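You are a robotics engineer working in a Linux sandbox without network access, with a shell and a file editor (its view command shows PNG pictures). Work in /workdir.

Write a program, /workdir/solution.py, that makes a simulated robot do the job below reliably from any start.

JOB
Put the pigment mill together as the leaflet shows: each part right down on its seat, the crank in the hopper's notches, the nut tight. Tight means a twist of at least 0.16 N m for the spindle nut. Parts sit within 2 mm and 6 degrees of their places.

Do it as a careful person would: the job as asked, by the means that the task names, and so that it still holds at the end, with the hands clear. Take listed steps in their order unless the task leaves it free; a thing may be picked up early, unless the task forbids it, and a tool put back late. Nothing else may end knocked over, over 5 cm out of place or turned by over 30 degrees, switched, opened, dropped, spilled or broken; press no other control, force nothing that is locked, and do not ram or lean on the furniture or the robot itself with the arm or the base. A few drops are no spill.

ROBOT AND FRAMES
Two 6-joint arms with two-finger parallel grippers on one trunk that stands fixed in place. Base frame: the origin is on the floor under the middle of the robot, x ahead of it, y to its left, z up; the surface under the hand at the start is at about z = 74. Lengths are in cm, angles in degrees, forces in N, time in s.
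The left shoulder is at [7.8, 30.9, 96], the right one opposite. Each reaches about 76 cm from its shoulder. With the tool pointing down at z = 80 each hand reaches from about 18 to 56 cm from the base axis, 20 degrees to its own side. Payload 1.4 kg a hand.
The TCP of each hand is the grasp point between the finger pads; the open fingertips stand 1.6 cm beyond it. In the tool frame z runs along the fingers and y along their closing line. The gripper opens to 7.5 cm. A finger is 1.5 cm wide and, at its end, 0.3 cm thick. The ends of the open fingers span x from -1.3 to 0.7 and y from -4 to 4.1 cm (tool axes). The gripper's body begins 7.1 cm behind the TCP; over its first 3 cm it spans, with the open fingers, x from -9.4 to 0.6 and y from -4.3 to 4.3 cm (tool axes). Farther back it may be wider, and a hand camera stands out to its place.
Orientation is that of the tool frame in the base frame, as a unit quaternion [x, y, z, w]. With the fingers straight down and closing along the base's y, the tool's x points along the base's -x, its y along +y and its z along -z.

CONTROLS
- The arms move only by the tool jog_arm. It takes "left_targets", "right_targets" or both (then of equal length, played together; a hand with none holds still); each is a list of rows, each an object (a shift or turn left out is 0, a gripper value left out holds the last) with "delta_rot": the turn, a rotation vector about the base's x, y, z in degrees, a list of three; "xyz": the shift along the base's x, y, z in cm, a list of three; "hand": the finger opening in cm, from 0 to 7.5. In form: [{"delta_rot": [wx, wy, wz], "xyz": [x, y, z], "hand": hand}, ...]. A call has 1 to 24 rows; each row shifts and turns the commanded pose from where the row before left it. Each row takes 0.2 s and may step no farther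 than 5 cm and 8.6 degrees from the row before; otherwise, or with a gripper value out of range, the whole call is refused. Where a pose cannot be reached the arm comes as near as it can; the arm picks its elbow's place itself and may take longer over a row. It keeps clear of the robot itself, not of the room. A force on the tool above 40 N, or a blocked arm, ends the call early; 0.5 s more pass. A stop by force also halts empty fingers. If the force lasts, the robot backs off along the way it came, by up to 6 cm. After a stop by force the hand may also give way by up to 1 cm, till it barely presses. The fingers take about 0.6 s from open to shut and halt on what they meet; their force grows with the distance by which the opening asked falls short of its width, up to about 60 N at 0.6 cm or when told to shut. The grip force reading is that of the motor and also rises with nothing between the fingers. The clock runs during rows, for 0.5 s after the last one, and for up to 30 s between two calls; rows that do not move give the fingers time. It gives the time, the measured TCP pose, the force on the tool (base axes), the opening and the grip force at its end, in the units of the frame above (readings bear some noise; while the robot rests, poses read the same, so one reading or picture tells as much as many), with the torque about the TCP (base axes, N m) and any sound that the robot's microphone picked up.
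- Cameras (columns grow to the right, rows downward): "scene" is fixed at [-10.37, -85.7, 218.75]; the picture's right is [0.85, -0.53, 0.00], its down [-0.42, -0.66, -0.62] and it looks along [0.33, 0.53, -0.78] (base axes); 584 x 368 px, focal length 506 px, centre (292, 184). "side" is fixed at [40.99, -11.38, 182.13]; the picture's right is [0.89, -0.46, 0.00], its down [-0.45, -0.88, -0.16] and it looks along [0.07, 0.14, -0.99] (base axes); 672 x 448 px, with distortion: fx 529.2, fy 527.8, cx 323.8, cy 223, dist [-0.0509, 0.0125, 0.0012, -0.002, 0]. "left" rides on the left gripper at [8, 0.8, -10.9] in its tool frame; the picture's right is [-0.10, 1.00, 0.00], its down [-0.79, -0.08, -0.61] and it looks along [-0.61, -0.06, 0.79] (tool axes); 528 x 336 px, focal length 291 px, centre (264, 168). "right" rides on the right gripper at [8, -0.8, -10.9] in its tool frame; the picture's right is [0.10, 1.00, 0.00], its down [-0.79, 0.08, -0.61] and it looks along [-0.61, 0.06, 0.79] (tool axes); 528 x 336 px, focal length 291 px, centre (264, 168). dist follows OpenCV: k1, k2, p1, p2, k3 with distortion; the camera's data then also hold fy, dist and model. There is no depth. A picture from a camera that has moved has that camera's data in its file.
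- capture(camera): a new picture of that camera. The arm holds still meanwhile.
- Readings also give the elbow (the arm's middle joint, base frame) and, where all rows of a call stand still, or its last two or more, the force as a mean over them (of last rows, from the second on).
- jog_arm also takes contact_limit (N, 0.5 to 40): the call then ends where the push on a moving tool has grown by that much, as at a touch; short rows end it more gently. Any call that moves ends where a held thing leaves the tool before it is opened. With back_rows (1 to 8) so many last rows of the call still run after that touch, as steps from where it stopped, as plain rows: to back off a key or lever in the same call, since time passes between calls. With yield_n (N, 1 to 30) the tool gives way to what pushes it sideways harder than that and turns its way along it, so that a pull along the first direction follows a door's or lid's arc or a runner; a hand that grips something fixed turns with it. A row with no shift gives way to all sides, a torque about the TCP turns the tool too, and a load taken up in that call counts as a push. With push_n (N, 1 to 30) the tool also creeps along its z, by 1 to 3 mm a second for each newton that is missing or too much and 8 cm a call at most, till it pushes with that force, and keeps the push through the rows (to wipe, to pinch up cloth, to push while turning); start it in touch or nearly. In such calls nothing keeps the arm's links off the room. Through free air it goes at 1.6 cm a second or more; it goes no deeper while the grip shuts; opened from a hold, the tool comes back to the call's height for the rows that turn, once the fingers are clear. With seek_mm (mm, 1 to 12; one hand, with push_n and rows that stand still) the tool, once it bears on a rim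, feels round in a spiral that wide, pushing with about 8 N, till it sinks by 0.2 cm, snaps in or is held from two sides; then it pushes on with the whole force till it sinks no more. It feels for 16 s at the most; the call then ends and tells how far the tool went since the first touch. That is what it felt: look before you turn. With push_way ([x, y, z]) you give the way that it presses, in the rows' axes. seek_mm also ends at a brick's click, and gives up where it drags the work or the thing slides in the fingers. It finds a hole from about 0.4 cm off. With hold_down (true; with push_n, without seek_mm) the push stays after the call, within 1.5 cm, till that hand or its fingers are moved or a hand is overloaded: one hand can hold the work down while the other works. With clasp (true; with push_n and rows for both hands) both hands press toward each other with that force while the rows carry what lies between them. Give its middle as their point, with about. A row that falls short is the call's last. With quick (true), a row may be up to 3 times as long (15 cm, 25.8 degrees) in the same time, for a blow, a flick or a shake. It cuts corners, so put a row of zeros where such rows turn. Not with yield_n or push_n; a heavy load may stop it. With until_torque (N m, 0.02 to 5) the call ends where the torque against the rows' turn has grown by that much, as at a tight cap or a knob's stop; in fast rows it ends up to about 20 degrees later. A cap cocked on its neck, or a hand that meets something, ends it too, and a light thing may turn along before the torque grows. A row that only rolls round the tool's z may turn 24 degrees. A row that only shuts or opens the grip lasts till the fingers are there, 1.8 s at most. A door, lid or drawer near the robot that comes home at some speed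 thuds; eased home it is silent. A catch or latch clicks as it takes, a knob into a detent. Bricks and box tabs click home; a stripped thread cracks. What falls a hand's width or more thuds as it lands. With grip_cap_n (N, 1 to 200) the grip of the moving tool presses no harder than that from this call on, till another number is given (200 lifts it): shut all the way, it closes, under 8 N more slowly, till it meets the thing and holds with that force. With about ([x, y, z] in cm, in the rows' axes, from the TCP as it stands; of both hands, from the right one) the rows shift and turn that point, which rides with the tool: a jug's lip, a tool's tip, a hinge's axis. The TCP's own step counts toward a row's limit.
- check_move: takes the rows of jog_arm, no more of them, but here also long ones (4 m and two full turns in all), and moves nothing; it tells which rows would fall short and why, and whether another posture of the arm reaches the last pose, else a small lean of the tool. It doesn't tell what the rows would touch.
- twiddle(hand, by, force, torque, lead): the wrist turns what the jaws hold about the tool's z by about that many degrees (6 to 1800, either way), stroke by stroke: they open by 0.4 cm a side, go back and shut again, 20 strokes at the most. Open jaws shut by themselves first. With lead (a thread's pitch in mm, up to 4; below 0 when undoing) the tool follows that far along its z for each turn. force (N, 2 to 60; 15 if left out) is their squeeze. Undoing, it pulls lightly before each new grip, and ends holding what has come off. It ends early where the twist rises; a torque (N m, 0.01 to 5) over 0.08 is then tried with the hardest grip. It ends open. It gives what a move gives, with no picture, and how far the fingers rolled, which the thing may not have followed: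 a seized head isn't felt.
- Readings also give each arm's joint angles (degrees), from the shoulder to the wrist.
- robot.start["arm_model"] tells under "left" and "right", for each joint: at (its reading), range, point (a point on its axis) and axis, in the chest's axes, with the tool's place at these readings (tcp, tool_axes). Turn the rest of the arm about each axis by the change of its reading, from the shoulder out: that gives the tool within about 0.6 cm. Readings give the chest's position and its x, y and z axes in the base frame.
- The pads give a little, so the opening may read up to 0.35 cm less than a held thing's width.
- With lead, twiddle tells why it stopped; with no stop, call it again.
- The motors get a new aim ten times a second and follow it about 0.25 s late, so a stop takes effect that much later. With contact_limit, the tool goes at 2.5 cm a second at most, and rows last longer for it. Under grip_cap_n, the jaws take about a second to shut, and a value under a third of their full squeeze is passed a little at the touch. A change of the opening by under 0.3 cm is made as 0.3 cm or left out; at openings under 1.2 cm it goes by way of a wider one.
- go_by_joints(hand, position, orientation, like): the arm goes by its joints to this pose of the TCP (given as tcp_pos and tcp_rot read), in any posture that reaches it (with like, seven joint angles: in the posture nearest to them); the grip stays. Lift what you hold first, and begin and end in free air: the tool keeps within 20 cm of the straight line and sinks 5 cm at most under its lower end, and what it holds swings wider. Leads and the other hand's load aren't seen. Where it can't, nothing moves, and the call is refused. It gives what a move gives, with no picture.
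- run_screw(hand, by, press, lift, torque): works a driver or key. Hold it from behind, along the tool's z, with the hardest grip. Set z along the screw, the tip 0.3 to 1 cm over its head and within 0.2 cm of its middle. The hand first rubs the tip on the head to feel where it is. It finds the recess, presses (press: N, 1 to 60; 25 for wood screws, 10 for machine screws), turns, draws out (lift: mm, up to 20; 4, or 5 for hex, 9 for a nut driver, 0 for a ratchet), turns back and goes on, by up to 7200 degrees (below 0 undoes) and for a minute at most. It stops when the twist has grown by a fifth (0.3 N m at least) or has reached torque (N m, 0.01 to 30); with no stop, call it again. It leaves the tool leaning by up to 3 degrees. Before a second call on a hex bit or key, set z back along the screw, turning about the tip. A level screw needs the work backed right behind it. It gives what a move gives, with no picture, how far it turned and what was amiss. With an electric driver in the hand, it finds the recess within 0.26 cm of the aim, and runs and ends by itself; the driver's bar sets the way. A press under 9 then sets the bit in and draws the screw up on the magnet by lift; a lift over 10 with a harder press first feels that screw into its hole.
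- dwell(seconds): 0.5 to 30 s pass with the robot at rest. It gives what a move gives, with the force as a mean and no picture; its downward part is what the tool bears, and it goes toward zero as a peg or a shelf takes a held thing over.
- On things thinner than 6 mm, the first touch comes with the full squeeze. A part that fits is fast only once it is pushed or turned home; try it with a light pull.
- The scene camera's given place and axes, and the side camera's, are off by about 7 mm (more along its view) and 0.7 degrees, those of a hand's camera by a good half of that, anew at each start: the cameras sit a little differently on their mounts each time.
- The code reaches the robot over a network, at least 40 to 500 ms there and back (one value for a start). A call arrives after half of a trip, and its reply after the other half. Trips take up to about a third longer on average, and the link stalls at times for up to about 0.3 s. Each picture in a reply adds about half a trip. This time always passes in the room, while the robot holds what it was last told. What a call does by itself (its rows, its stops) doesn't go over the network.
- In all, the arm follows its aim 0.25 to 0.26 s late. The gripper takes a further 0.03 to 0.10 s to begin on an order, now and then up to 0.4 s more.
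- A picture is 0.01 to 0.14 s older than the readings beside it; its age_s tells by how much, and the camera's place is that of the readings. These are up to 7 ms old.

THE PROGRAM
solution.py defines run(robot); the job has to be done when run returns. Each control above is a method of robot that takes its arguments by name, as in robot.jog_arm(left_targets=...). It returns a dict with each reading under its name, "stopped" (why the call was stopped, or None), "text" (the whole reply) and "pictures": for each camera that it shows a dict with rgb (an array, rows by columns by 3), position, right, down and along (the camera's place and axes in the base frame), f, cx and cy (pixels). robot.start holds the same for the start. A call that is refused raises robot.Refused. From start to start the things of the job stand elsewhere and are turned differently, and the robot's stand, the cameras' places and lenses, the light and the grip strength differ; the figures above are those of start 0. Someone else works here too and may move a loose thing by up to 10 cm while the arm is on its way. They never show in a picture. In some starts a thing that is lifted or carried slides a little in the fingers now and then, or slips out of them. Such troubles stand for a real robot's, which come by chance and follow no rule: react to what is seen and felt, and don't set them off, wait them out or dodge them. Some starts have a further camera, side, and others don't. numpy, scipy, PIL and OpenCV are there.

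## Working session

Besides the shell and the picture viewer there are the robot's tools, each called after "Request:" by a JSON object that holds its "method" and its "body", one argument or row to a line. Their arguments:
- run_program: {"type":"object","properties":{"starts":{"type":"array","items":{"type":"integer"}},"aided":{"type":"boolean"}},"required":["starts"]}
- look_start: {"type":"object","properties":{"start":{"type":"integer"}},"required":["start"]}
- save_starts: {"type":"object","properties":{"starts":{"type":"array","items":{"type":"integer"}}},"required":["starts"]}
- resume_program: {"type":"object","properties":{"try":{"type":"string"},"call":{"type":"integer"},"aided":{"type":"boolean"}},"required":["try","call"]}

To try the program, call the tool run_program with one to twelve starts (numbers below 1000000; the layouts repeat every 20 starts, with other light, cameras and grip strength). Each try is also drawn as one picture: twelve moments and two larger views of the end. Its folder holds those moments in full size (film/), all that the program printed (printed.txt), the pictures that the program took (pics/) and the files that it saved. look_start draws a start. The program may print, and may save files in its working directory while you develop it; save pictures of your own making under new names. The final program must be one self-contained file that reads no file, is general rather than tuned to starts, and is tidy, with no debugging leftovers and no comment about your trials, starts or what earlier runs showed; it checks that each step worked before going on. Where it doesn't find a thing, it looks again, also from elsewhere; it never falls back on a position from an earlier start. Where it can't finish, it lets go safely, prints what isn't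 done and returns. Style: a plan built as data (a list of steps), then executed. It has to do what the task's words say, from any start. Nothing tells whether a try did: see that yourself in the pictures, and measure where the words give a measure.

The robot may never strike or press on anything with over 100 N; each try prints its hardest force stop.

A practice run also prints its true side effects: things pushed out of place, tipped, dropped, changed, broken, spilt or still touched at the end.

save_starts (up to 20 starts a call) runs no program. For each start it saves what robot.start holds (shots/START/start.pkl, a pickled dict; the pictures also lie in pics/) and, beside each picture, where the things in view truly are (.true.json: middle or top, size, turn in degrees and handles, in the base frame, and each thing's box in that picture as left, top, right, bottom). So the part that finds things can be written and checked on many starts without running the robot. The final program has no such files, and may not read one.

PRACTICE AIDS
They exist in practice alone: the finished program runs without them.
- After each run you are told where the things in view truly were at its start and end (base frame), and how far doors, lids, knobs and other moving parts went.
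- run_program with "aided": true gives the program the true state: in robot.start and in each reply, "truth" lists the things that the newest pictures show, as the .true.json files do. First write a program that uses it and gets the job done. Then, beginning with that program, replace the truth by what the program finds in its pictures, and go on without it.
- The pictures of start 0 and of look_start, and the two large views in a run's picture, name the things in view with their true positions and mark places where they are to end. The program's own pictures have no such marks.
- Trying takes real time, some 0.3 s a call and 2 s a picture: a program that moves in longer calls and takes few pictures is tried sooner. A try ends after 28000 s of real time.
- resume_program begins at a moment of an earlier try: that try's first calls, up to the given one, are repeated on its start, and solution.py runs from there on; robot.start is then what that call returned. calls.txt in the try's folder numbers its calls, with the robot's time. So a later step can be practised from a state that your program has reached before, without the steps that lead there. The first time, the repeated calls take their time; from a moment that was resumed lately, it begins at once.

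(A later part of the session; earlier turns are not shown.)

```bash
cd /workdir/dev/src; cat f_job.py
```

```text
# ---------------------------------------------------------------- the job

@dataclass(frozen=True)
class Fitting:
    """How a part is gripped and where it goes."""
    model: Model
    on: Model                      # the part that it turns with
    seat: float                    # height of its seat above the mill's underside
    key: float                     # how far above the seat its key begins to engage
    aim: float                     # how well its hole has to be centred over the spindle
    handle: tuple                  # where the fingertips go
    width: float
    squeeze: float
    push: float                    # how far the hand may be commanded beyond the seat


SNUG, WIDE = 0.12, 0.3
FITTINGS = {fitting.model: fitting for fitting in (
    Fitting(BEDSTONE, MILL, 4.62, 1.2, WIDE, (0, 0, 0.5), 5.5, 60, 0.8),
    Fitting(RUNNER, MILL, 6.62, 0, SNUG, (0, 0, 0.5), 5.5, 60, 0.5),
    Fitting(HOPPER, RUNNER, 8.79, 0.8, WIDE, (0, 0, 1.0), 5.5, 45, 0.5),
    Fitting(CRANK, HOPPER, 11.64, 0.6, SNUG, (6.52, 0, 1.2), 1.6, 60, 0.5),
    Fitting(NUT, MILL, 12.5, 0, SNUG, (0, 0, 0.5), 3.05, 40, 0.15))}

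TIP = np.array([0.45, 0, 1.5])                  # the lowest corner of the leaning fingers (tool frame)
SPINDLE_TIP, THREAD_TOP, PITCH = 14.12, 13.22, 0.125
TIGHT = 0.32                                    # N m, with a margin over the 0.16 asked for

SLID = (0.4, 0.4, 0.4, 7, 7, 3)                 # how far off a part may be that is loose or held,
PIVOTED = (0.7, 0.7, 0.5, 13, 13, 6)            # that has been pushed round in the fingers,
YIELDED = (0.35, 0.35, 0.35, 1.2, 1.2, 1.2)     # that is seen from an arm under load,
HUNG = (0.02, 0.02, 0.6, 0.3, 0.3, 3)           # or that has caught on the spindle


class Job:
    def __init__(self, robot):
        self.world = World(robot.start)
        self.hands = [Hand(robot, self.world, arm) for arm in self.world.arms]
        self.mill = self.part(MILL)
        self.crank_yaw = self.source = self.worker = None
        for arm in self.world.arms:
            self.world.track(arm, arm.camera, Picture(robot.start["pictures"][arm.name]))

    def part(self, model):
        return self.world.parts[model.name]

    def other(self, hand):
        return self.hands[hand is self.hands[0]]

    def safe_height(self):
        return self.world.board.pose()[2, 3] + 19

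    def on_mill(self, part):
        """The part's pose relative to the mill base."""
        return inv(self.mill.pose()) @ part.pose()

    def height(self, part):
        return self.on_mill(part)[2, 3]

    def is_on_spindle(self, part, depth):
        return self.height(part) < SPINDLE_TIP - depth and norm(self.on_mill(part)[:2, 3]) < 0.7

    def is_mounted(self, part):
        return part in self.world.stacked(self.mill)

    # ------------------------------------------------------------ looking

    def look(self, hand, loose=None, turned=None, wanted=()):
        """Takes a picture and updates all that it shows. Tells for each known part whether it was seen in its place.

        The loose part may have shifted, the turned one may have any yaw, and the wanted ones are searched for.
        """
        world, camera, picture = self.world, hand.arm.camera, hand.picture()
        known = sorted((part for part in world.parts.values() if part.known), key=lambda part: part is loose)
        for part in known:
            world.line_up(part, camera, picture)
        seen = {}
        for part in known:
            if part is turned:
                world.check_yaw(part, camera, picture)
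            if part is self.mill:
                seen[part] = world.track(part, camera, picture, [YIELDED], hand.arm)
            elif part is not loose:
                seen[part] = world.track(part, camera, picture)
            elif part.parent is self.other(hand).arm:
                seen[part] = world.track(part, camera, picture, [YIELDED], part.parent)
            else:
                slacks = {world.board: [SLID], hand.arm: [SLID, PIVOTED]}.get(part.parent, [HUNG, SLID])
                seen[part] = world.track(part, camera, picture, slacks)
                if seen[part] and part.model is HOPPER:
                    world.sharpen_yaw(part, camera, picture)
        for part in world.parts.values():
            strayed = seen.get(part) is False and part.parent is world.board and part is not self.mill
            if strayed or (part in wanted and not part.known):
                world.search(part, camera, picture)
        return seen

    def confirm(self, part, turned=None):
        """Both cameras look at the part, the working hand's first. Tells whether either saw it."""
        return any([self.look(hand, part, turned)[part] for hand in (self.worker, self.other(self.worker))])

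    def lookouts(self, near=None):
        """Poses to search from, with their hands: first around a point, then all over the table."""
        height = self.world.board.pose()[2, 3] + 21
        if near is not None:
            hand = min(self.hands, key=lambda hand: norm(hand.arm.points[0] - near))
            for back, swing in ((9, 0), (12, 25), (12, -25)):
                heading = hand.bearing(near) + swing
                place = np.r_[near[:2], height] - turn((0, 0, heading)) @ (back, 0, 0)
                yield hand, pose(place, tool_axes(heading, 14))
        for x, y, heading in ((43, 14, -20), (47, 26, 0), (33, 22, -10), (50, 18, 10), (38, 44, 15), (36, 12, -35)):
            for hand in self.hands:
                yield hand, pose((x, hand.side * y, height), tool_axes(hand.side * heading, 12))

    def find(self, parts, near=None):
        """Looks from one place after another till the parts are known."""
        for hand, lookout in self.lookouts(near):
            if all(part.known for part in parts):
                return
            if hand.reaches(lookout):
                self.make_room(hand, lookout)
                hand.travel(lookout, self.safe_height())
                self.look(hand, wanted=parts)
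        missing = [part.name for part in parts if not part.known]
        if missing:
            raise Trouble("cannot find the " + " and the ".join(missing))

    def make_room(self, hand, target):
        other = self.other(hand)
        if norm((other.pose() - target)[:2, 3]) < 20:
            self.park(other)

    def park(self, hand):
        height = self.safe_height()
        hand.travel(pose((36, hand.side * 30, height + 4), tool_axes(0, 15)), height)

    def watch(self, hand):
        """Puts a hand beside the mill, its camera on the spindle."""
        axis = self.mill.pose()[:3, 3]
        for swing, lean in ((28, 40), (20, 40), (28, 48), (10, 45)):
            heading = hand.bearing(axis) - hand.side * swing
            post = pose(axis + turn((0, 0, heading)) @ (-13, 0, 17.5), tool_axes(heading, lean))
            if hand.reaches(post):
                if norm(between(hand.pose(), post)) > 5:
                    hand.travel(post, self.safe_height())
                top = self.world.stacked(self.mill)[-1]
                self.look(hand, turned=top if top.model in (MILL, RUNNER, HOPPER) else None)
                return
        raise Trouble(f"the {hand.name} hand cannot get a view of the mill")

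    # ------------------------------------------------------------ picking up

    def grasp_pose(self, fitting, heading, lean, T=None):
        T = self.part(fitting.model).pose() if T is None else T
        axes = leaning(T) @ tool_axes(heading, lean)
        return pose(apply(T, fitting.handle) - axes @ TIP, axes)

    def final_yaws(self, fitting):
        """The yaws (base frame) at which the part may sit. The crank is to lie as it does in the kit."""
        if fitting.model is NUT:
            return yaw_of(self.part(NUT).pose()) + np.arange(-90, 91, 10)
        yaw = yaw_of(self.part(fitting.on).pose())
        if fitting.model in (BEDSTONE, RUNNER):
            return yaw + np.arange(0, 360, 90)
        if fitting.model is HOPPER:
            return yaw + 90 * round(wrap(self.crank_yaw - yaw) / 90) + np.array([0, 180])
        return [yaw + 180 * round(wrap(self.crank_yaw - yaw) / 180)]

    def is_clear(self, tool, opening, but):
        points = apply(tool, hand_points(opening))
        return not any(part.shape.holds(apply(inv(part.pose()), points), 0.6).any()
                       for part in self.world.parts.values() if part.known and part is not but)

    def plan_grasp(self, fitting):
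        """The hand, its heading and lean, such that it can both take the part and put it on the mill."""
        part, axis = self.part(fitting.model), self.mill.pose()[:3, 3]
        place, yaw, options = part.pose()[:3, 3], yaw_of(part.pose()), []
        for hand, lean, heading, final in itertools.product(self.hands, (40, 46, 52), yaw + np.arange(0, 360, 6),
                                                            self.final_yaws(fitting)):
            swing, off = wrap(heading - hand.bearing(place)), wrap(heading + final - yaw - hand.bearing(axis))
            cost = (swing ** 2 + 3 * off ** 2 + 0.8 * wrap(final - yaw) ** 2 + 150 * (lean - 40)
                    + 3000 * (hand.side * (place - axis)[1] < 0))
            if fitting.model is CRANK:      # it cannot roll in fingers that close along its arm
                cost += 300 * abs(wrap(heading - yaw + 90, 180))
            if abs(swing) < 85 and abs(off) < 50:
                options.append((cost, hand, wrap(heading), lean, final))
        for _, hand, heading, lean, final in sorted(options, key=lambda option: option[0]):
            grasp = self.grasp_pose(fitting, heading, lean)
            put = [self.grasp_pose(fitting, heading + final - yaw, lean, upright(axis + (0, 0, z), final))
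                   for z in (fitting.seat, SPINDLE_TIP + 2)]
            if (all(self.is_clear(raised(grasp, z), fitting.width + 2, part) for z in (0, 2, 4, 7))
                    and hand.reaches(*put, grasp, raised(grasp, put[1][2, 3] - grasp[2, 3]))):
                return hand, heading, lean, final - yaw
        raise Trouble(f"no way to grip the {part.name}")

    def overview(self, hand, fitting, heading, lean):
        """A pose over the part from which the hand's camera looks down on it as steeply as it can."""
        for steep in (20, 28, lean):
            view = self.grasp_pose(fitting, heading, steep) @ pose((0, 0, -6 - (steep - 20) / 10))
            if hand.reaches(view) and self.is_clear(view, Hand.OPEN, self.part(fitting.model)):
                return view
        return raised(self.grasp_pose(fitting, heading, lean), 7)

    def close_in(self, hand, fitting, heading, lean):
        """Brings open fingers around the part, looking on the way. Tells whether the part stayed in its place."""
        part = self.part(fitting.model)
        planned, above = part.pose(), 3.5 if fitting.model in (CRANK, HOPPER) else 2.2
        self.watch(self.other(hand))
        hand.grip(min(Hand.OPEN, fitting.width + 2.5))
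        hand.travel(self.overview(hand, fitting, heading, lean), self.safe_height(), 0.8)
        for height, tolerance, pace in ((above, 0.25, 1.5), (0.3, 0.15, 0.6), (0, 0.12, 0.3)):
            seen = self.look(hand, part, turned=part if height == above else None)[part]
            change = between(planned, part.pose())
            if not seen or norm(change[:3]) > 1.5 or norm(change[3:]) > 15:
                part.known = seen or norm(change[:3]) > 1.5
                hand.move(raised(hand.pose(), max(0.0, planned[2, 3] + 10 - hand.pose()[2, 3])))
                return False
            hand.move(raised(self.grasp_pose(fitting, heading, lean), height), tolerance, TIP, pace)
        return True

    def approach(self, fitting):
        """Gets a hand around the part, anew if the part has been moved. Returns the hand and the turn planned."""
        part = self.part(fitting.model)
        for _ in range(6):
            if not part.known:
                self.find([part], part.pose()[:3, 3])
            hand, heading, lean, turning = self.plan_grasp(fitting)
            if self.close_in(hand, fitting, heading, lean):
                return hand, turning
        raise Trouble(f"the {part.name} does not stay where it is seen")

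    def take(self, hand, fitting):
        hand.grip(0, fitting.squeeze)
        self.part(fitting.model).hand_over(hand.arm, (0.15, 0.15, 0.1, 2, 2, 1.5))
        self.check_grip(hand, fitting)

    def holds(self, hand, fitting):
        return abs(hand.arm.opening - fitting.width) < 0.55

    def check_grip(self, hand, fitting):
        if not self.holds(hand, fitting):
            raise Trouble(f"the {fitting.model.name} is not in the {hand.name} hand")

    # ------------------------------------------------------------ putting on the spindle

    def observe(self, hand, fitting):
        """Both cameras look at the held part."""
        part = self.part(fitting.model)
        self.check_grip(hand, fitting)
        part.loosen((0.03, 0.03, 0.03, 0.5, 0.5, 0.3))
        if not self.confirm(part):
            raise Trouble(f"lost sight of the {part.name}")
        if fitting.aim == SNUG and self.is_on_spindle(part, 1.3):
            self.world.centre(part, self.mill)

    def bring(self, hand, part, height, yaw, tolerance, tries=10):
        """Brings the held part upright onto the spindle's axis, at a height and yaw relative to the mill."""
        hand.move(self.mill.pose() @ upright((0, 0, height), yaw) @ inv(part.local), tolerance, part.local[:3, 3],
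                  tries=tries)

    def sink(self, hand, part, height, stride, push=0.5):
        """Lowers the held part to a height, or till it bears or skids. Returns how far the hand trails its command."""
        behind, free, track = 0.0, None, None
        while behind < push and self.height(part) - behind > height + 0.1:
            before = self.height(part)
            drop = min(stride if behind < 0.3 else 0.25, before - behind - height)
            hand.step_to(raised(hand.pose(), -drop), pace=0.5)
            behind = max(0.0, behind + drop - (before - self.height(part)) - 0.04)
            if behind < 0.05 or free is None:
                free, track = min(hand.arm.force[2], np.inf if free is None else free + 1), hand.pose()
            elif behind > 0.12 and (hand.arm.force[2] - free > 16 * push - 2
                                    or norm((hand.pose() - track)[:2, 3]) > push):
                break
        return behind

    def thread_on(self, hand, fitting, yaw):
        """Gets the part's hole over the spindle's tip."""
        part = self.part(fitting.model)
        self.bring(hand, part, SPINDLE_TIP + 1.8, yaw, 0.5)
        self.observe(hand, fitting)
        for _ in range(6):
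            for _ in range(3):
                self.bring(hand, part, SPINDLE_TIP + 0.4, yaw, 0.07)
                self.observe(hand, fitting)
                if norm(self.on_mill(part)[:2, 3]) < fitting.aim:
                    break
            for height in (0.05, -0.3):
                self.bring(hand, part, SPINDLE_TIP + height, yaw, 0.0, tries=1)
            behind = self.sink(hand, part, SPINDLE_TIP - 1.0, 0.35)
            self.observe(hand, fitting)
            if self.is_on_spindle(part, 0.35):
                return
            hand.step_to(raised(hand.pose(), behind + 0.8), pace=0.5)
        raise Trouble(f"the {part.name} does not go onto the spindle")

    def settle(self, hand, fitting, yaw):
        """Lowers the part along the spindle and onto its seat, feeling for its key."""
        part = self.part(fitting.model)
        for offset in (0, 0, 3, -3, 6, -6, 0, 10, -10):
            ready = fitting.seat + fitting.key + 0.35
            behind = self.sink(hand, part, ready, 1.5, push=0.8)
            if self.height(part) < ready + 0.5:
                self.observe(hand, fitting)
                if fitting.key:
                    self.bring(hand, part, ready - 0.1, yaw + offset, 0.08, tries=4)
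                behind = self.sink(hand, part, fitting.seat - 1.0, 0.35, fitting.push)
            hand.arm.forget_play(0.6)
            self.observe(hand, fitting)
            down = self.is_down(fitting, 0.3)
            hand.step_to(raised(hand.pose(), behind), pace=0.5)
            if down:
                return
            self.bring(hand, part, self.height(part) + 0.5, yaw + offset, 0.08, tries=2)
        raise Trouble(f"the {part.name} does not go down to its seat")

    def let_go(self, hand, fitting):
        """Opens the fingers and draws them back."""
        hand.grip(min(Hand.OPEN, fitting.width + 1.4))
        hand.move(hand.pose() @ pose((0, 0, -5.5)), pace=1.2)

    def mount(self, fitting):
        """Notes that the part has been left on the spindle."""
        part, height = self.part(fitting.model), THREAD_TOP if fitting.model is NUT else fitting.seat
        place = self.mill.pose() @ upright((0, 0, height), yaw_of(self.on_mill(part)))
        part.put(self.part(fitting.on), place, (0.02, 0.02, 0.04, 0.1, 0.1, 2))

    def forget(self, part):
        """Notes that the part has got away, and lies somewhere below where it was."""
        place = np.r_[part.pose()[:2, 3], self.world.board.pose()[2, 3]]
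        part.put(self.world.board, upright(place, yaw_of(part.pose())), SLID)
        part.known = False

    def is_down(self, fitting, gap):
        """Whether the part is level, and no farther from its seat than the gap."""
        T = self.on_mill(self.part(fitting.model))
        return -0.5 < T[2, 3] - fitting.seat < gap and tilt_of(T) < 5

    def is_seated(self, fitting):
        return self.is_mounted(self.part(fitting.model)) and self.is_down(fitting, 0.2)

    def nearest_yaw(self, fitting, yaw):
        """The final yaw, relative to the mill, that is nearest to a yaw in the base frame."""
        return min(self.final_yaws(fitting), key=lambda final: abs(wrap(final - yaw))) - yaw_of(self.mill.pose())

    def carry(self, fitting):
        """Takes the part and gets it onto the spindle. Returns its yaw on the mill."""
        part = self.part(fitting.model)
        hand, turning = self.approach(fitting)
        self.worker, self.source = hand, part.pose()
        self.take(hand, fitting)
        hand.move(raised(hand.pose(), 3), pace=1)
        self.look(hand, part)
        hand.move(raised(hand.pose(), SPINDLE_TIP + 1.8 - self.height(part)), 1.0, pace=1.8)
        self.check_grip(hand, fitting)
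        yaw = self.nearest_yaw(fitting, yaw_of(self.source) + turning)
        self.thread_on(hand, fitting, yaw)
        return yaw

    def is_at(self, hand, fitting):
        return norm(apply(hand.pose(), TIP) - apply(self.part(fitting.model).pose(), fitting.handle)) < 2

    def reach_in(self, hand, fitting, grasp):
        """Brings open fingers around a part that is on the spindle."""
        grasp = inv(self.mill.pose()) @ grasp
        hand.grip(min(Hand.OPEN, fitting.width + 2.2))
        hand.travel(self.mill.pose() @ grasp @ pose((0, 0, -5)), self.safe_height(), 0.3)
        self.look(hand)
        hand.move(self.mill.pose() @ grasp @ pose((0, 0, -1.5)), 0.3, TIP, pace=1)
        hand.move(self.mill.pose() @ grasp, 0.15, TIP, pace=1)

    def put_back(self, hand, fitting):
        """Returns the held part to where it was taken from, on a slant that lays it flat if it droops."""
        part, clear = self.part(fitting.model), SPINDLE_TIP + 2
        hand.move(raised(hand.pose(), max(0.0, clear - self.height(part))), 0.8, pace=1)
        for back, height in ((1, clear), (1, 8), (0.4, 4), (0, 1.5)):
            hand.move(self.source @ pose((-back * fitting.handle[0], 0, height)) @ inv(part.local), 0.5, pace=1.5)
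        self.sink(hand, part, -1.0, 0.35)
        part.hand_over(self.world.board, SLID)
        self.let_go(hand, fitting)

    def recover(self, fitting):
        """After trouble with a part: frees the hand, and makes sure whether the part is on the spindle."""
        part, hand = self.part(fitting.model), self.worker
        if hand and part.parent is hand.arm:
            hand.jog([{}] * 4)
            if self.holds(hand, fitting):
                self.put_back(hand, fitting)
            elif norm(self.on_mill(part)[:2, 3]) < 1:
                self.mount(fitting)
            else:
                hand.grip(Hand.OPEN)
        if self.is_mounted(part):
            if self.is_at(hand, fitting):
                self.let_go(hand, fitting)
            self.watch(self.other(hand))
            if self.confirm(part, turned=part) and self.height(part) > fitting.seat - 0.5:
                return
        self.forget(part)

    def persevere(self, fitting, action):
        for attempt in range(7):
            try:
                if attempt:
                    self.recover(fitting)
                return action()
            except Trouble as trouble:
                print(f"Trouble with the {fitting.model.name}: {trouble}.")
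        raise Trouble(f"gave up on the {fitting.model.name}")

    # ------------------------------------------------------------ turning the nut

    def nut_pose(self, heading):
        """The tool around the nut, high enough for the fingertips to pass over the crank."""
        return raised(self.grasp_pose(FITTINGS[NUT], heading, 40), 0.35)

    def swing(self, hand, angle, stride, **options):
        """Turns the hand about the spindle, following its thread; below 0 is clockwise, and down."""
        mill, start = self.mill.pose(), hand.pose()
        angles = np.linspace(0, angle, math.ceil(abs(angle) / stride) + 1)[1:]
        return hand.glide([mill @ upright((0, 0, a * PITCH / 360), a) @ inv(mill) @ start for a in angles], **options)

    def regrip_nut(self, hand, heading, squeeze):
        """Opens the fingers, swings them round to the heading, and takes the nut where the camera sees it."""
        nut, start = self.part(NUT), hand.heading()
        hand.grip(5.2)
        headings = np.linspace(start, heading, math.ceil(abs(heading - start) / 7.5) + 1)
        if hand.glide([raised(self.nut_pose(h), 0.25) for h in headings]):
            raise Trouble(f"the {hand.name} hand was stopped beside the nut")
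        nut.loosen((0, 0, 0.03, 0, 0, 0))
        if not self.look(hand, turned=self.part(RUNNER))[nut]:
            raise Trouble("lost sight of the nut")
        hand.move(self.nut_pose(heading), 0.13, TIP, tries=3)
        hand.move(self.nut_pose(heading), 0.4, TIP, tries=2)
        hand.grip(0, squeeze)
        self.check_grip(hand, FITTINGS[NUT])

    def snug(self, hand, idle):
        """Turns the nut in small steps till the twist, less the arm's own friction, says that it is tight."""
        twists = [0.0]
        while twists[-1] < TIGHT and len(twists) < 26 and self.holds(hand, FITTINGS[NUT]):
            self.swing(hand, -1.5, 2)
            twists.append(hand.arm.torque[2] - idle)
        self.swing(hand, 1.5, 2)
        return np.mean(sorted(twists)[-3:]) > 0.75 * TIGHT

    def run_down(self, gap):
        """Turns the nut stroke by stroke till it is this near to its seat or, with no gap, till it is tight."""
        hand, nut, fitting, idle = self.worker, self.part(NUT), FITTINGS[NUT], [0.08]
        middle = hand.bearing(self.mill.pose()[:3, 3])
        self.park(self.other(hand))
        if not self.is_at(hand, fitting):
            self.reach_in(hand, fitting, self.nut_pose(middle))
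        for _ in range(45):
            self.regrip_nut(hand, middle + 34, 20)
            left = self.height(nut) - fitting.seat
            if self.height(nut) > THREAD_TOP - 0.1:
                hand.step_to(raised(hand.pose(), -0.12))
            binds = self.swing(hand, -74, 6.8 if gap else 3.2, until_torque=0.15) or left < -0.06
            if gap and left < (0.2 if binds else gap):
                return self.let_go(hand, fitting)
            if not binds:
                idle.append(hand.arm.torque[2])
                continue
            self.regrip_nut(hand, middle + 18, 30)
            if not self.is_seated(fitting):
                self.swing(hand, 16, 4)
            elif not gap and self.snug(hand, np.median(idle)):
                return self.let_go(hand, fitting)
        raise Trouble("the nut does not go down")

    # ------------------------------------------------------------ the steps of the plan

    def survey(self):
        self.find(list(self.world.parts.values()))
        for hand in self.hands:
            self.watch(hand)
        self.crank_yaw = yaw_of(self.part(CRANK).pose())

    def stack(self, model):
        fitting, part = FITTINGS[model], self.part(model)

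        def attempt():
            if self.is_seated(fitting):
                return
            if self.is_mounted(part):
                self.reach_in(self.worker, fitting, self.grasp_pose(fitting, self.worker.heading(), self.worker.lean()))
                yaw = self.nearest_yaw(fitting, yaw_of(part.pose()))
                self.take(self.worker, fitting)
            else:
                yaw = self.carry(fitting)
            self.settle(self.worker, fitting, yaw)
            self.mount(fitting)
            self.let_go(self.worker, fitting)
            if not (self.confirm(part) and self.is_seated(fitting)):
                raise Trouble(f"the {part.name} is not on its seat")

        self.persevere(fitting, attempt)

    def screw_nut(self, gap):
        fitting, nut = FITTINGS[NUT], self.part(NUT)

        def attempt():
            if not self.is_mounted(nut):
                self.carry(fitting)
                self.sink(self.worker, nut, THREAD_TOP - 0.35, 0.15, fitting.push)
                self.swing(self.worker, -30, 6)
                self.mount(fitting)
            self.run_down(gap)

        self.persevere(fitting, attempt)

    def straighten_crank(self):
        """Looks at the mill from both sides, and turns the crank by its knob to where the leaflet has it."""
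        fitting, crank = FITTINGS[CRANK], self.part(CRANK)
        for _ in range(4):
            for hand in self.hands:
                self.watch(hand)
                self.look(hand, turned=self.part(RUNNER))
            error = wrap(yaw_of(self.mill.pose()) - yaw_of(crank.pose()), 90)
            error += 90 * round(wrap(self.crank_yaw - yaw_of(crank.pose()) - error) / 90)
            if abs(error) < 2.5:
                return
            knob = apply(crank.pose(), fitting.handle)
            hand = min(self.hands, key=lambda hand: norm(hand.arm.points[0] - knob))
            self.reach_in(hand, fitting, raised(self.grasp_pose(fitting, hand.bearing(knob) - error / 2, 40), 0.6))
            hand.grip(0, 15)
            goal = self.mill.pose() @ upright((0, 0, 0), error) @ inv(self.mill.pose()) @ hand.pose()
            self.swing(hand, error, 3)
            hand.move(goal, 0.12, tries=2)
            self.let_go(hand, fitting)
            play = np.clip(error, -3, 3)
            for part, angle in ((crank, play), (self.part(HOPPER), 0), (self.part(RUNNER), error - play)):
                part.correct(np.array([0, 0, 0, 0, 0, angle]))
                part.loosen((0, 0, 0, 0, 0, 3))
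        print(f"The crank is left {error:.0f} degrees from where the leaflet has it.")

    def inspect(self):
        seen = [self.look(hand) for hand in self.hands]
        loose = [model.name for model, fitting in FITTINGS.items()
                 if not (self.is_seated(fitting) and any(view[self.part(model)] for view in seen))]
        if loose:
            raise Trouble("not seen on its seat: " + ", ".join(loose))

    def withdraw(self):
        """Sets down whatever is still held, and takes both hands away."""
        for hand in self.hands:
            try:
                for fitting in FITTINGS.values():
                    if self.part(fitting.model).parent is hand.arm:
                        self.recover(fitting)
                hand.grip(Hand.OPEN)
                self.park(hand)
            except Trouble as trouble:
                print(f"While withdrawing: {trouble}.")
```

```bash
cd /workdir/dev/src; cat a_geom.py b_shapes.py
```

```text
"""Puts the pigment mill together.

Both hand cameras fit the outlines of the parts to their pictures. One Kalman filter holds
the poses of all parts together with the errors of the arms, so every picture also
calibrates the arms. One hand carries a part while the other one watches from the side.
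Units: cm, degrees. A part's frame has its origin in the middle of its underside.
"""
import itertools
import math
from dataclasses import dataclass

import cv2
import numpy as np
from scipy.linalg import block_diag
from scipy.ndimage import gaussian_filter1d
from scipy.spatial.transform import Rotation

DEG = math.pi / 180
TABLE_Z = 74.0
FARTHEST_X = 75.0                       # nothing farther ahead is within reach
GOOD_FIT, GOOD_FIND = 0.35, 0.45        # share of an outline that has to lie on edges
ENOUGH_EDGE = 30                        # samples of an outline in sight


# ---------------------------------------------------------------- geometry

def turn(vector):
    return cv2.Rodrigues(np.asarray(vector, float) * DEG)[0]


def turn_of(R):
    return Rotation.from_matrix(R).as_rotvec() / DEG


def squared_up(R):
    u, _, v = np.linalg.svd(R)
    return u @ v


def pose(p=(0, 0, 0), R=np.eye(3)):
    T = np.eye(4)
    T[:3, :3], T[:3, 3] = R, p
    return T


def twist(x):
    return pose(x[:3], turn(x[3:]))


def twist_of(T):
    return np.r_[T[:3, 3], turn_of(T[:3, :3])]


def upright(p, yaw=0.0):
    return pose(p, turn((0, 0, yaw)))


def inv(T):
    return pose(-T[:3, :3].T @ T[:3, 3], T[:3, :3].T)


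def apply(T, points):
    return np.asarray(points, float) @ T[:3, :3].T + T[:3, 3]


def between(A, B):
    """Shift and turn, in base axes, that lead from pose A to pose B."""
    return np.r_[B[:3, 3] - A[:3, 3], turn_of(B[:3, :3] @ A[:3, :3].T)]


def moved(T, step):
    return pose(T[:3, 3] + step[:3], turn(step[3:]) @ T[:3, :3])


def raised(T, height):
    return pose((0, 0, height)) @ T


def yaw_of(T):
    return math.atan2(T[1, 0] - T[0, 1], T[0, 0] + T[1, 1]) / DEG


def tilt_of(T):
    return math.acos(np.clip(T[2, 2], -1, 1)) / DEG


def leaning(T):
    """The rotation of a pose without its yaw."""
    return T[:3, :3] @ turn((0, 0, -yaw_of(T)))


def wrap(angle, period=360):
    return (angle + period / 2) % period - period / 2


def norm(v):
    return float(np.linalg.norm(v))


def tool_axes(heading, lean):
    """Fingers that lean from straight down toward the heading; the camera trails behind."""
    return turn((0, 0, heading)) @ turn((0, -lean, 0)) @ np.diag([-1.0, 1.0, -1.0])


# ---------------------------------------------------------------- shapes
# An edge is an array of samples: a point and its tangent in each row.

SPACING = 0.3


def line(p, q, n=None):
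    p, q = np.array(p, float), np.array(q, float)
    n = n or max(2, round(norm(q - p) / SPACING))
    along = (np.arange(n) + 0.8) / (n + 0.6)
    return np.c_[p + np.outer(along, q - p), np.tile((q - p) / norm(q - p), (n, 1))]


def ring(r, z, x=0.0, n=None):
    a = np.linspace(0, 2 * math.pi, n or int(np.clip(20 * r, 12, 72)), endpoint=False)
    return np.c_[x + r * np.cos(a), r * np.sin(a), 0 * a + z, -np.sin(a), np.cos(a), 0 * a]


def placed(T, edge):
    return np.c_[apply(T, edge[:, :3]), edge[:, 3:] @ T[:3, :3].T]


def corners(half):
    return [(half, half), (-half, half), (-half, -half), (half, -half)]


def square(half, z):
    c = corners(half)
    return np.vstack([line((*c[i - 1], z), (*c[i], z), 6) for i in range(4)])


def posts(half, z0, z1):
    return np.vstack([line((*c, z0), (*c, z1), 3) for c in corners(half)])


class Block:
    def __init__(self, xs, half_y, zs):
        self.xs, self.half_y, self.zs = xs, half_y, zs

    def holds(self, P, grow):
        return ((P[..., 0] > self.xs[0] - grow) & (P[..., 0] < self.xs[1] + grow)
                & (abs(P[..., 1]) < self.half_y + grow)
                & (P[..., 2] > self.zs[0] - grow) & (P[..., 2] < self.zs[1] + grow))

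    def silhouette(self, eye, hollow):
        return []


class Lathe:
    """A round (or square) solid, given by its (radius, height) profile from the bottom up."""

    def __init__(self, *profile, x=0.0, round=True):
        self.r, self.z = np.array(profile, float).T
        self.x, self.round = x, round

    def holds(self, P, grow):
        x, y = abs(P[..., 0] - self.x), abs(P[..., 1])
        r = np.sqrt(x * x + y * y) if self.round else np.maximum(x, y)
        return ((P[..., 2] > self.z[0] - grow) & (P[..., 2] < self.z[-1] + grow)
                & (r < np.interp(P[..., 2], self.z, self.r) + grow))

    def silhouette(self, eye, hollow):
        """The edges where a face turned toward the eye meets one turned away."""
        end = 99 if hollow else 0
        r, z = np.r_[end, self.r, end], np.r_[self.z[0], self.z, self.z[-1]]
        dr, dz = np.diff(r), np.diff(z)
        edges = []
        for i in range(1, len(r) - 1):
            E = ring(r[i], z[i], self.x) if self.round else square(r[i], z[i])
            ray = eye - E[:, :3]
            outward = ray[:, 0] * E[:, 4] - ray[:, 1] * E[:, 3]
            below, above = (dz[k] * outward - dr[k] * ray[:, 2] for k in (i - 1, i))
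            edges.append(E[below * above < 0])
        distance, bearing = math.hypot(eye[0] - self.x, eye[1]), math.atan2(eye[1], eye[0] - self.x)
        for i in range(1, len(r) - 2) if self.round and not hollow else ():
            at_eye = r[i] + dr[i] / dz[i] * (eye[2] - z[i])
            if dz[i] > 0.35 and abs(at_eye) < distance:
                for a in bearing + np.array([1, -1]) * math.acos(at_eye / distance):
                    edges.append(line(*[(self.x + r[k] * math.cos(a), r[k] * math.sin(a), z[k])
                                        for k in (i, i + 1)]))
        return edges


class Fingers:
    """Both fingers in the tool frame, as sections at the heights Z."""
    Z = (-6.2, -5.0, -2.5, -0.6, 0.6, 1.6)
    FAR_X = (-6.7, -5.84, -4.09, -2.58, -1.61, -0.44)
    NEAR_X = (0.47, 0.49, 0.53, 0.56, 0.58, 0.6)
    INNER_Y = (0.25, 0.21, 0.12, 0.05, 0.01, -0.03)
    OUTER_Y = (2.9, 2.52, 1.41, 0.63, 0.46, 0.24)

    def __init__(self, opening):
        self.half = opening / 2

    def holds(self, P, grow):
        x, y, z = P[..., 0], abs(P[..., 1]) - self.half, P[..., 2]
        return ((z > -7.2) & (z < self.Z[-1] + grow) & (y > -grow) & (x < 0.6 + grow)
                & (x > np.interp(z, self.Z, self.FAR_X) - grow)
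                & (y < np.interp(z, self.Z, self.OUTER_Y) + grow))

    def silhouette(self, eye, hollow):
        rims = [(self.NEAR_X, self.OUTER_Y), (self.FAR_X, self.INNER_Y)]
        return [line(*[(x[k], side * (self.half + y[k]), self.Z[k]) for k in (i, i + 1)])
                for side in (1, -1) for x, y in rims for i in range(1, 5)]


class Shape:
    """Solids, less the holes, plus the inserts; creases are edges that show from any side."""

    def __init__(self, solids, holes=(), inserts=(), creases=(), *, middle, radius):
        self.solids, self.holes, self.inserts = list(solids), list(holes), list(inserts)
        self.creases, self.middle, self.radius = list(creases), np.array(middle, float), radius

    def holds(self, P, grow):
        inside = np.any([s.holds(P, grow) for s in self.solids], axis=0)
        for hole in self.holes:
            inside &= ~hole.holds(P, -grow)
        for insert in self.inserts:
            inside |= insert.holds(P, grow)
        return inside

    def outline(self, eye):
        edges = [e for s in self.solids + self.inserts + self.holes
                 for e in s.silhouette(eye, s in self.holes)]
        E = np.vstack(self.creases + edges)
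        E = E[np.any([self.holds(E[:, :3] - (0, 0, sink), 0.08) for sink in (0, 0.08)], axis=0)]
        return E[np.unique(E.round(2), axis=0, return_index=True)[1]]

    def hides(self, P, eye, grow):
        """Which of the points lie behind this shape, seen from the eye."""
        length = np.linalg.norm(eye - P, axis=1)
        ray = (eye - P) / length[:, None]
        nearest = ((self.middle - P) * ray).sum(1)
        half = np.sqrt(np.maximum(self.radius ** 2 + nearest ** 2 - ((self.middle - P) ** 2).sum(1), 0))
        first, last = np.maximum(nearest - half, 0.05), np.minimum(nearest + half, length - 4)
        hit = last > first
        steps = first[hit, None] + (last - first)[hit, None] * np.linspace(0, 1, 70) ** 1.3
        hit[hit] = self.holds(P[hit, None] + ray[hit, None] * steps[..., None], grow).any(1)
        return hit


HAND_BODY = [Block((-9.4, 0.6), 5.5, (-10.1, -7.1)), Block((-6.0, 2.8), 4.5, (-20.0, -10.1)),
             Block((2.8, 10.0), 2.2, (-13.5, -10.1))]


def hand_shape(opening):
    return Shape([Fingers(opening)] + HAND_BODY, middle=(0, 0, -9), radius=13.5)


def hand_points(opening):
    """Points all over a hand, for clearance checks."""
    fingers = np.vstack(Fingers(opening).silhouette(None, False))[:, :3]
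    blocks = [np.mgrid[b.xs[0]:b.xs[1]:9j, -b.half_y:b.half_y:9j, b.zs[0]:b.zs[1]:5j].reshape(3, -1).T
              for b in HAND_BODY]
    return np.vstack([fingers] + blocks)


# ---------------------------------------------------------------- the kit
# Colours are relative to the surface around a part: log brightness, red - green, blue - green.

@dataclass(frozen=True, eq=False)
class Model:
    name: str
    shape: Shape
    symmetry: int                  # the turn after which it looks the same (0: any)
    spots: np.ndarray              # points on its top ...
    colour: tuple                  # ... and their colour
    surround: np.ndarray           # points on the surface around it


MILL = Model(
    "mill base",
    Shape([Lathe((5.75, 0), (5.75, 0.78), (5.56, 0.92), (2.35, 2.0), (2.02, 3.05), (4.97, 4.18), (4.97, 5.37))],
          [Lathe((4.67, 4.64), (4.67, 5.5))],
          [Lathe((0.8, 4), (0.8, 5.58), (0.6, 5.8), round=False), Lathe((0.38, 5.8), (0.38, 13.72), (0.14, 14.12))],
          [ring(4.97, 5.37), ring(4.67, 5.37), ring(4.67, 4.64),
           square(0.8, 4.64), square(0.8, 5.58), posts(0.8, 4.64, 5.58)], middle=(0, 0, 6), radius=8.6),
    90, ring(3.5, 4.7, n=10), (-0.3, -0.29, 0.64), ring(9.0, 0, n=15))
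BEDSTONE = Model(
    "bedstone",
    Shape([Lathe((2.69, 0), (2.79, 0.11), (2.79, 1.89), (2.68, 2.0))],
          [Lathe((0.82, -1), (0.82, 1.87), (0.95, 2.0), (0.95, 2.1), round=False)], [],
          [ring(2.79, 1.89), square(0.82, 1.87)], middle=(0, 0, 1), radius=3.1),
    90, ring(2.0, 2.0, n=10), (-0.2, -0.16, 0.31), ring(4.6, 0, n=15))
RUNNER = Model(
    "runner stone",
    Shape([Lathe((2.69, 0), (2.79, 0.1), (2.79, 2.09), (2.68, 2.22)),
           Lathe((0.9, 2.0), (0.9, 2.85), (0.77, 3.0), round=False)],
          [Lathe((0.39, -1), (0.39, 3.1))], [],
          [ring(2.79, 2.09), square(0.9, 2.22), square(0.9, 2.85), posts(0.9, 2.22, 2.85), ring(0.39, 3.0)],
          middle=(0, 0, 1.2), radius=3.2),
    90, ring(2.0, 2.2, n=10), (0.33, -0.11, 0.14), ring(4.6, 0, n=15))
HOPPER = Model(
    "copper hopper",
    Shape([Lathe((2.62, 0), (2.86, 3.41))],
          [Lathe((2.42, 0.25), (2.69, 3.55)), Block((-9, 9), 0.88, (2.86, 9)), Block((-0.89, 0.89), 0.89, (-1, 2))],
          [], [ring(2.68, 3.41), square(0.89, 0.25)]
          + [line((x, y, 2.86), (x, y, 3.41), 6) for x in (2.53, 2.71, -2.53, -2.71) for y in (0.88, -0.88)]
          + [line((x, -0.7, 2.86), (x, 0.7, 2.86), 5) for x in (2.68, -2.68)], middle=(0, 0, 1.7), radius=3.4),
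    180, ring(2.0, 2.4, n=10), (-1.05, 0.6, -0.4), ring(4.8, 0, n=15))
CRANK = Model(
    "crank",
    Shape([Block((-4.78, 7.36), 0.74, (0, 0.74)), Lathe((1.57, 0.13), (1.57, 0.94), (1.4, 1.13), x=-4.78),
           Lathe((0.73, 0.74), (0.87, 2.83), (0.74, 3.75), (0.42, 3.98), x=6.52)],
          [Lathe((0.42, -1), (0.42, 0.9))], [],
          [line((-3.4, y, z), (7.36, y, z), 24) for y in (0.74, -0.74) for z in (0, 0.74)]
          + [line((7.36, -0.74, z), (7.36, 0.74, z), 4) for z in (0, 0.74)]
          + [line((7.36, y, 0), (7.36, y, 0.74), 3) for y in (0.74, -0.74)]
          + [ring(1.57, 0.94, -4.78), ring(0.42, 0.74)], middle=(0.6, 0, 1.5), radius=7.6),
    360, np.vstack([ring(0.9, 1.1, -4.78, 4), line((-3, 0, 0.7), (5.5, 0, 0.7), 6)]), (-0.85, -0.13, 0.32),
    np.vstack([line((-5, y, -0.5), (6, y, -0.5), 7) for y in (3, -3)]))
NUT = Model(
    "spindle nut",
    Shape([Lathe((0.79, 0), (0.79, 0.45), (1.57, 0.55), (1.57, 1.36), (1.5, 1.5))], [Lathe((0.39, -1), (0.39, 1.6))],
          [], [ring(1.5, 1.5), ring(0.39, 1.5)], middle=(0, 0, 0.8), radius=1.9),
    0, ring(1.05, 1.5, n=10), (-0.9, 0.24, -0.54), ring(3.0, 0, n=15))
```

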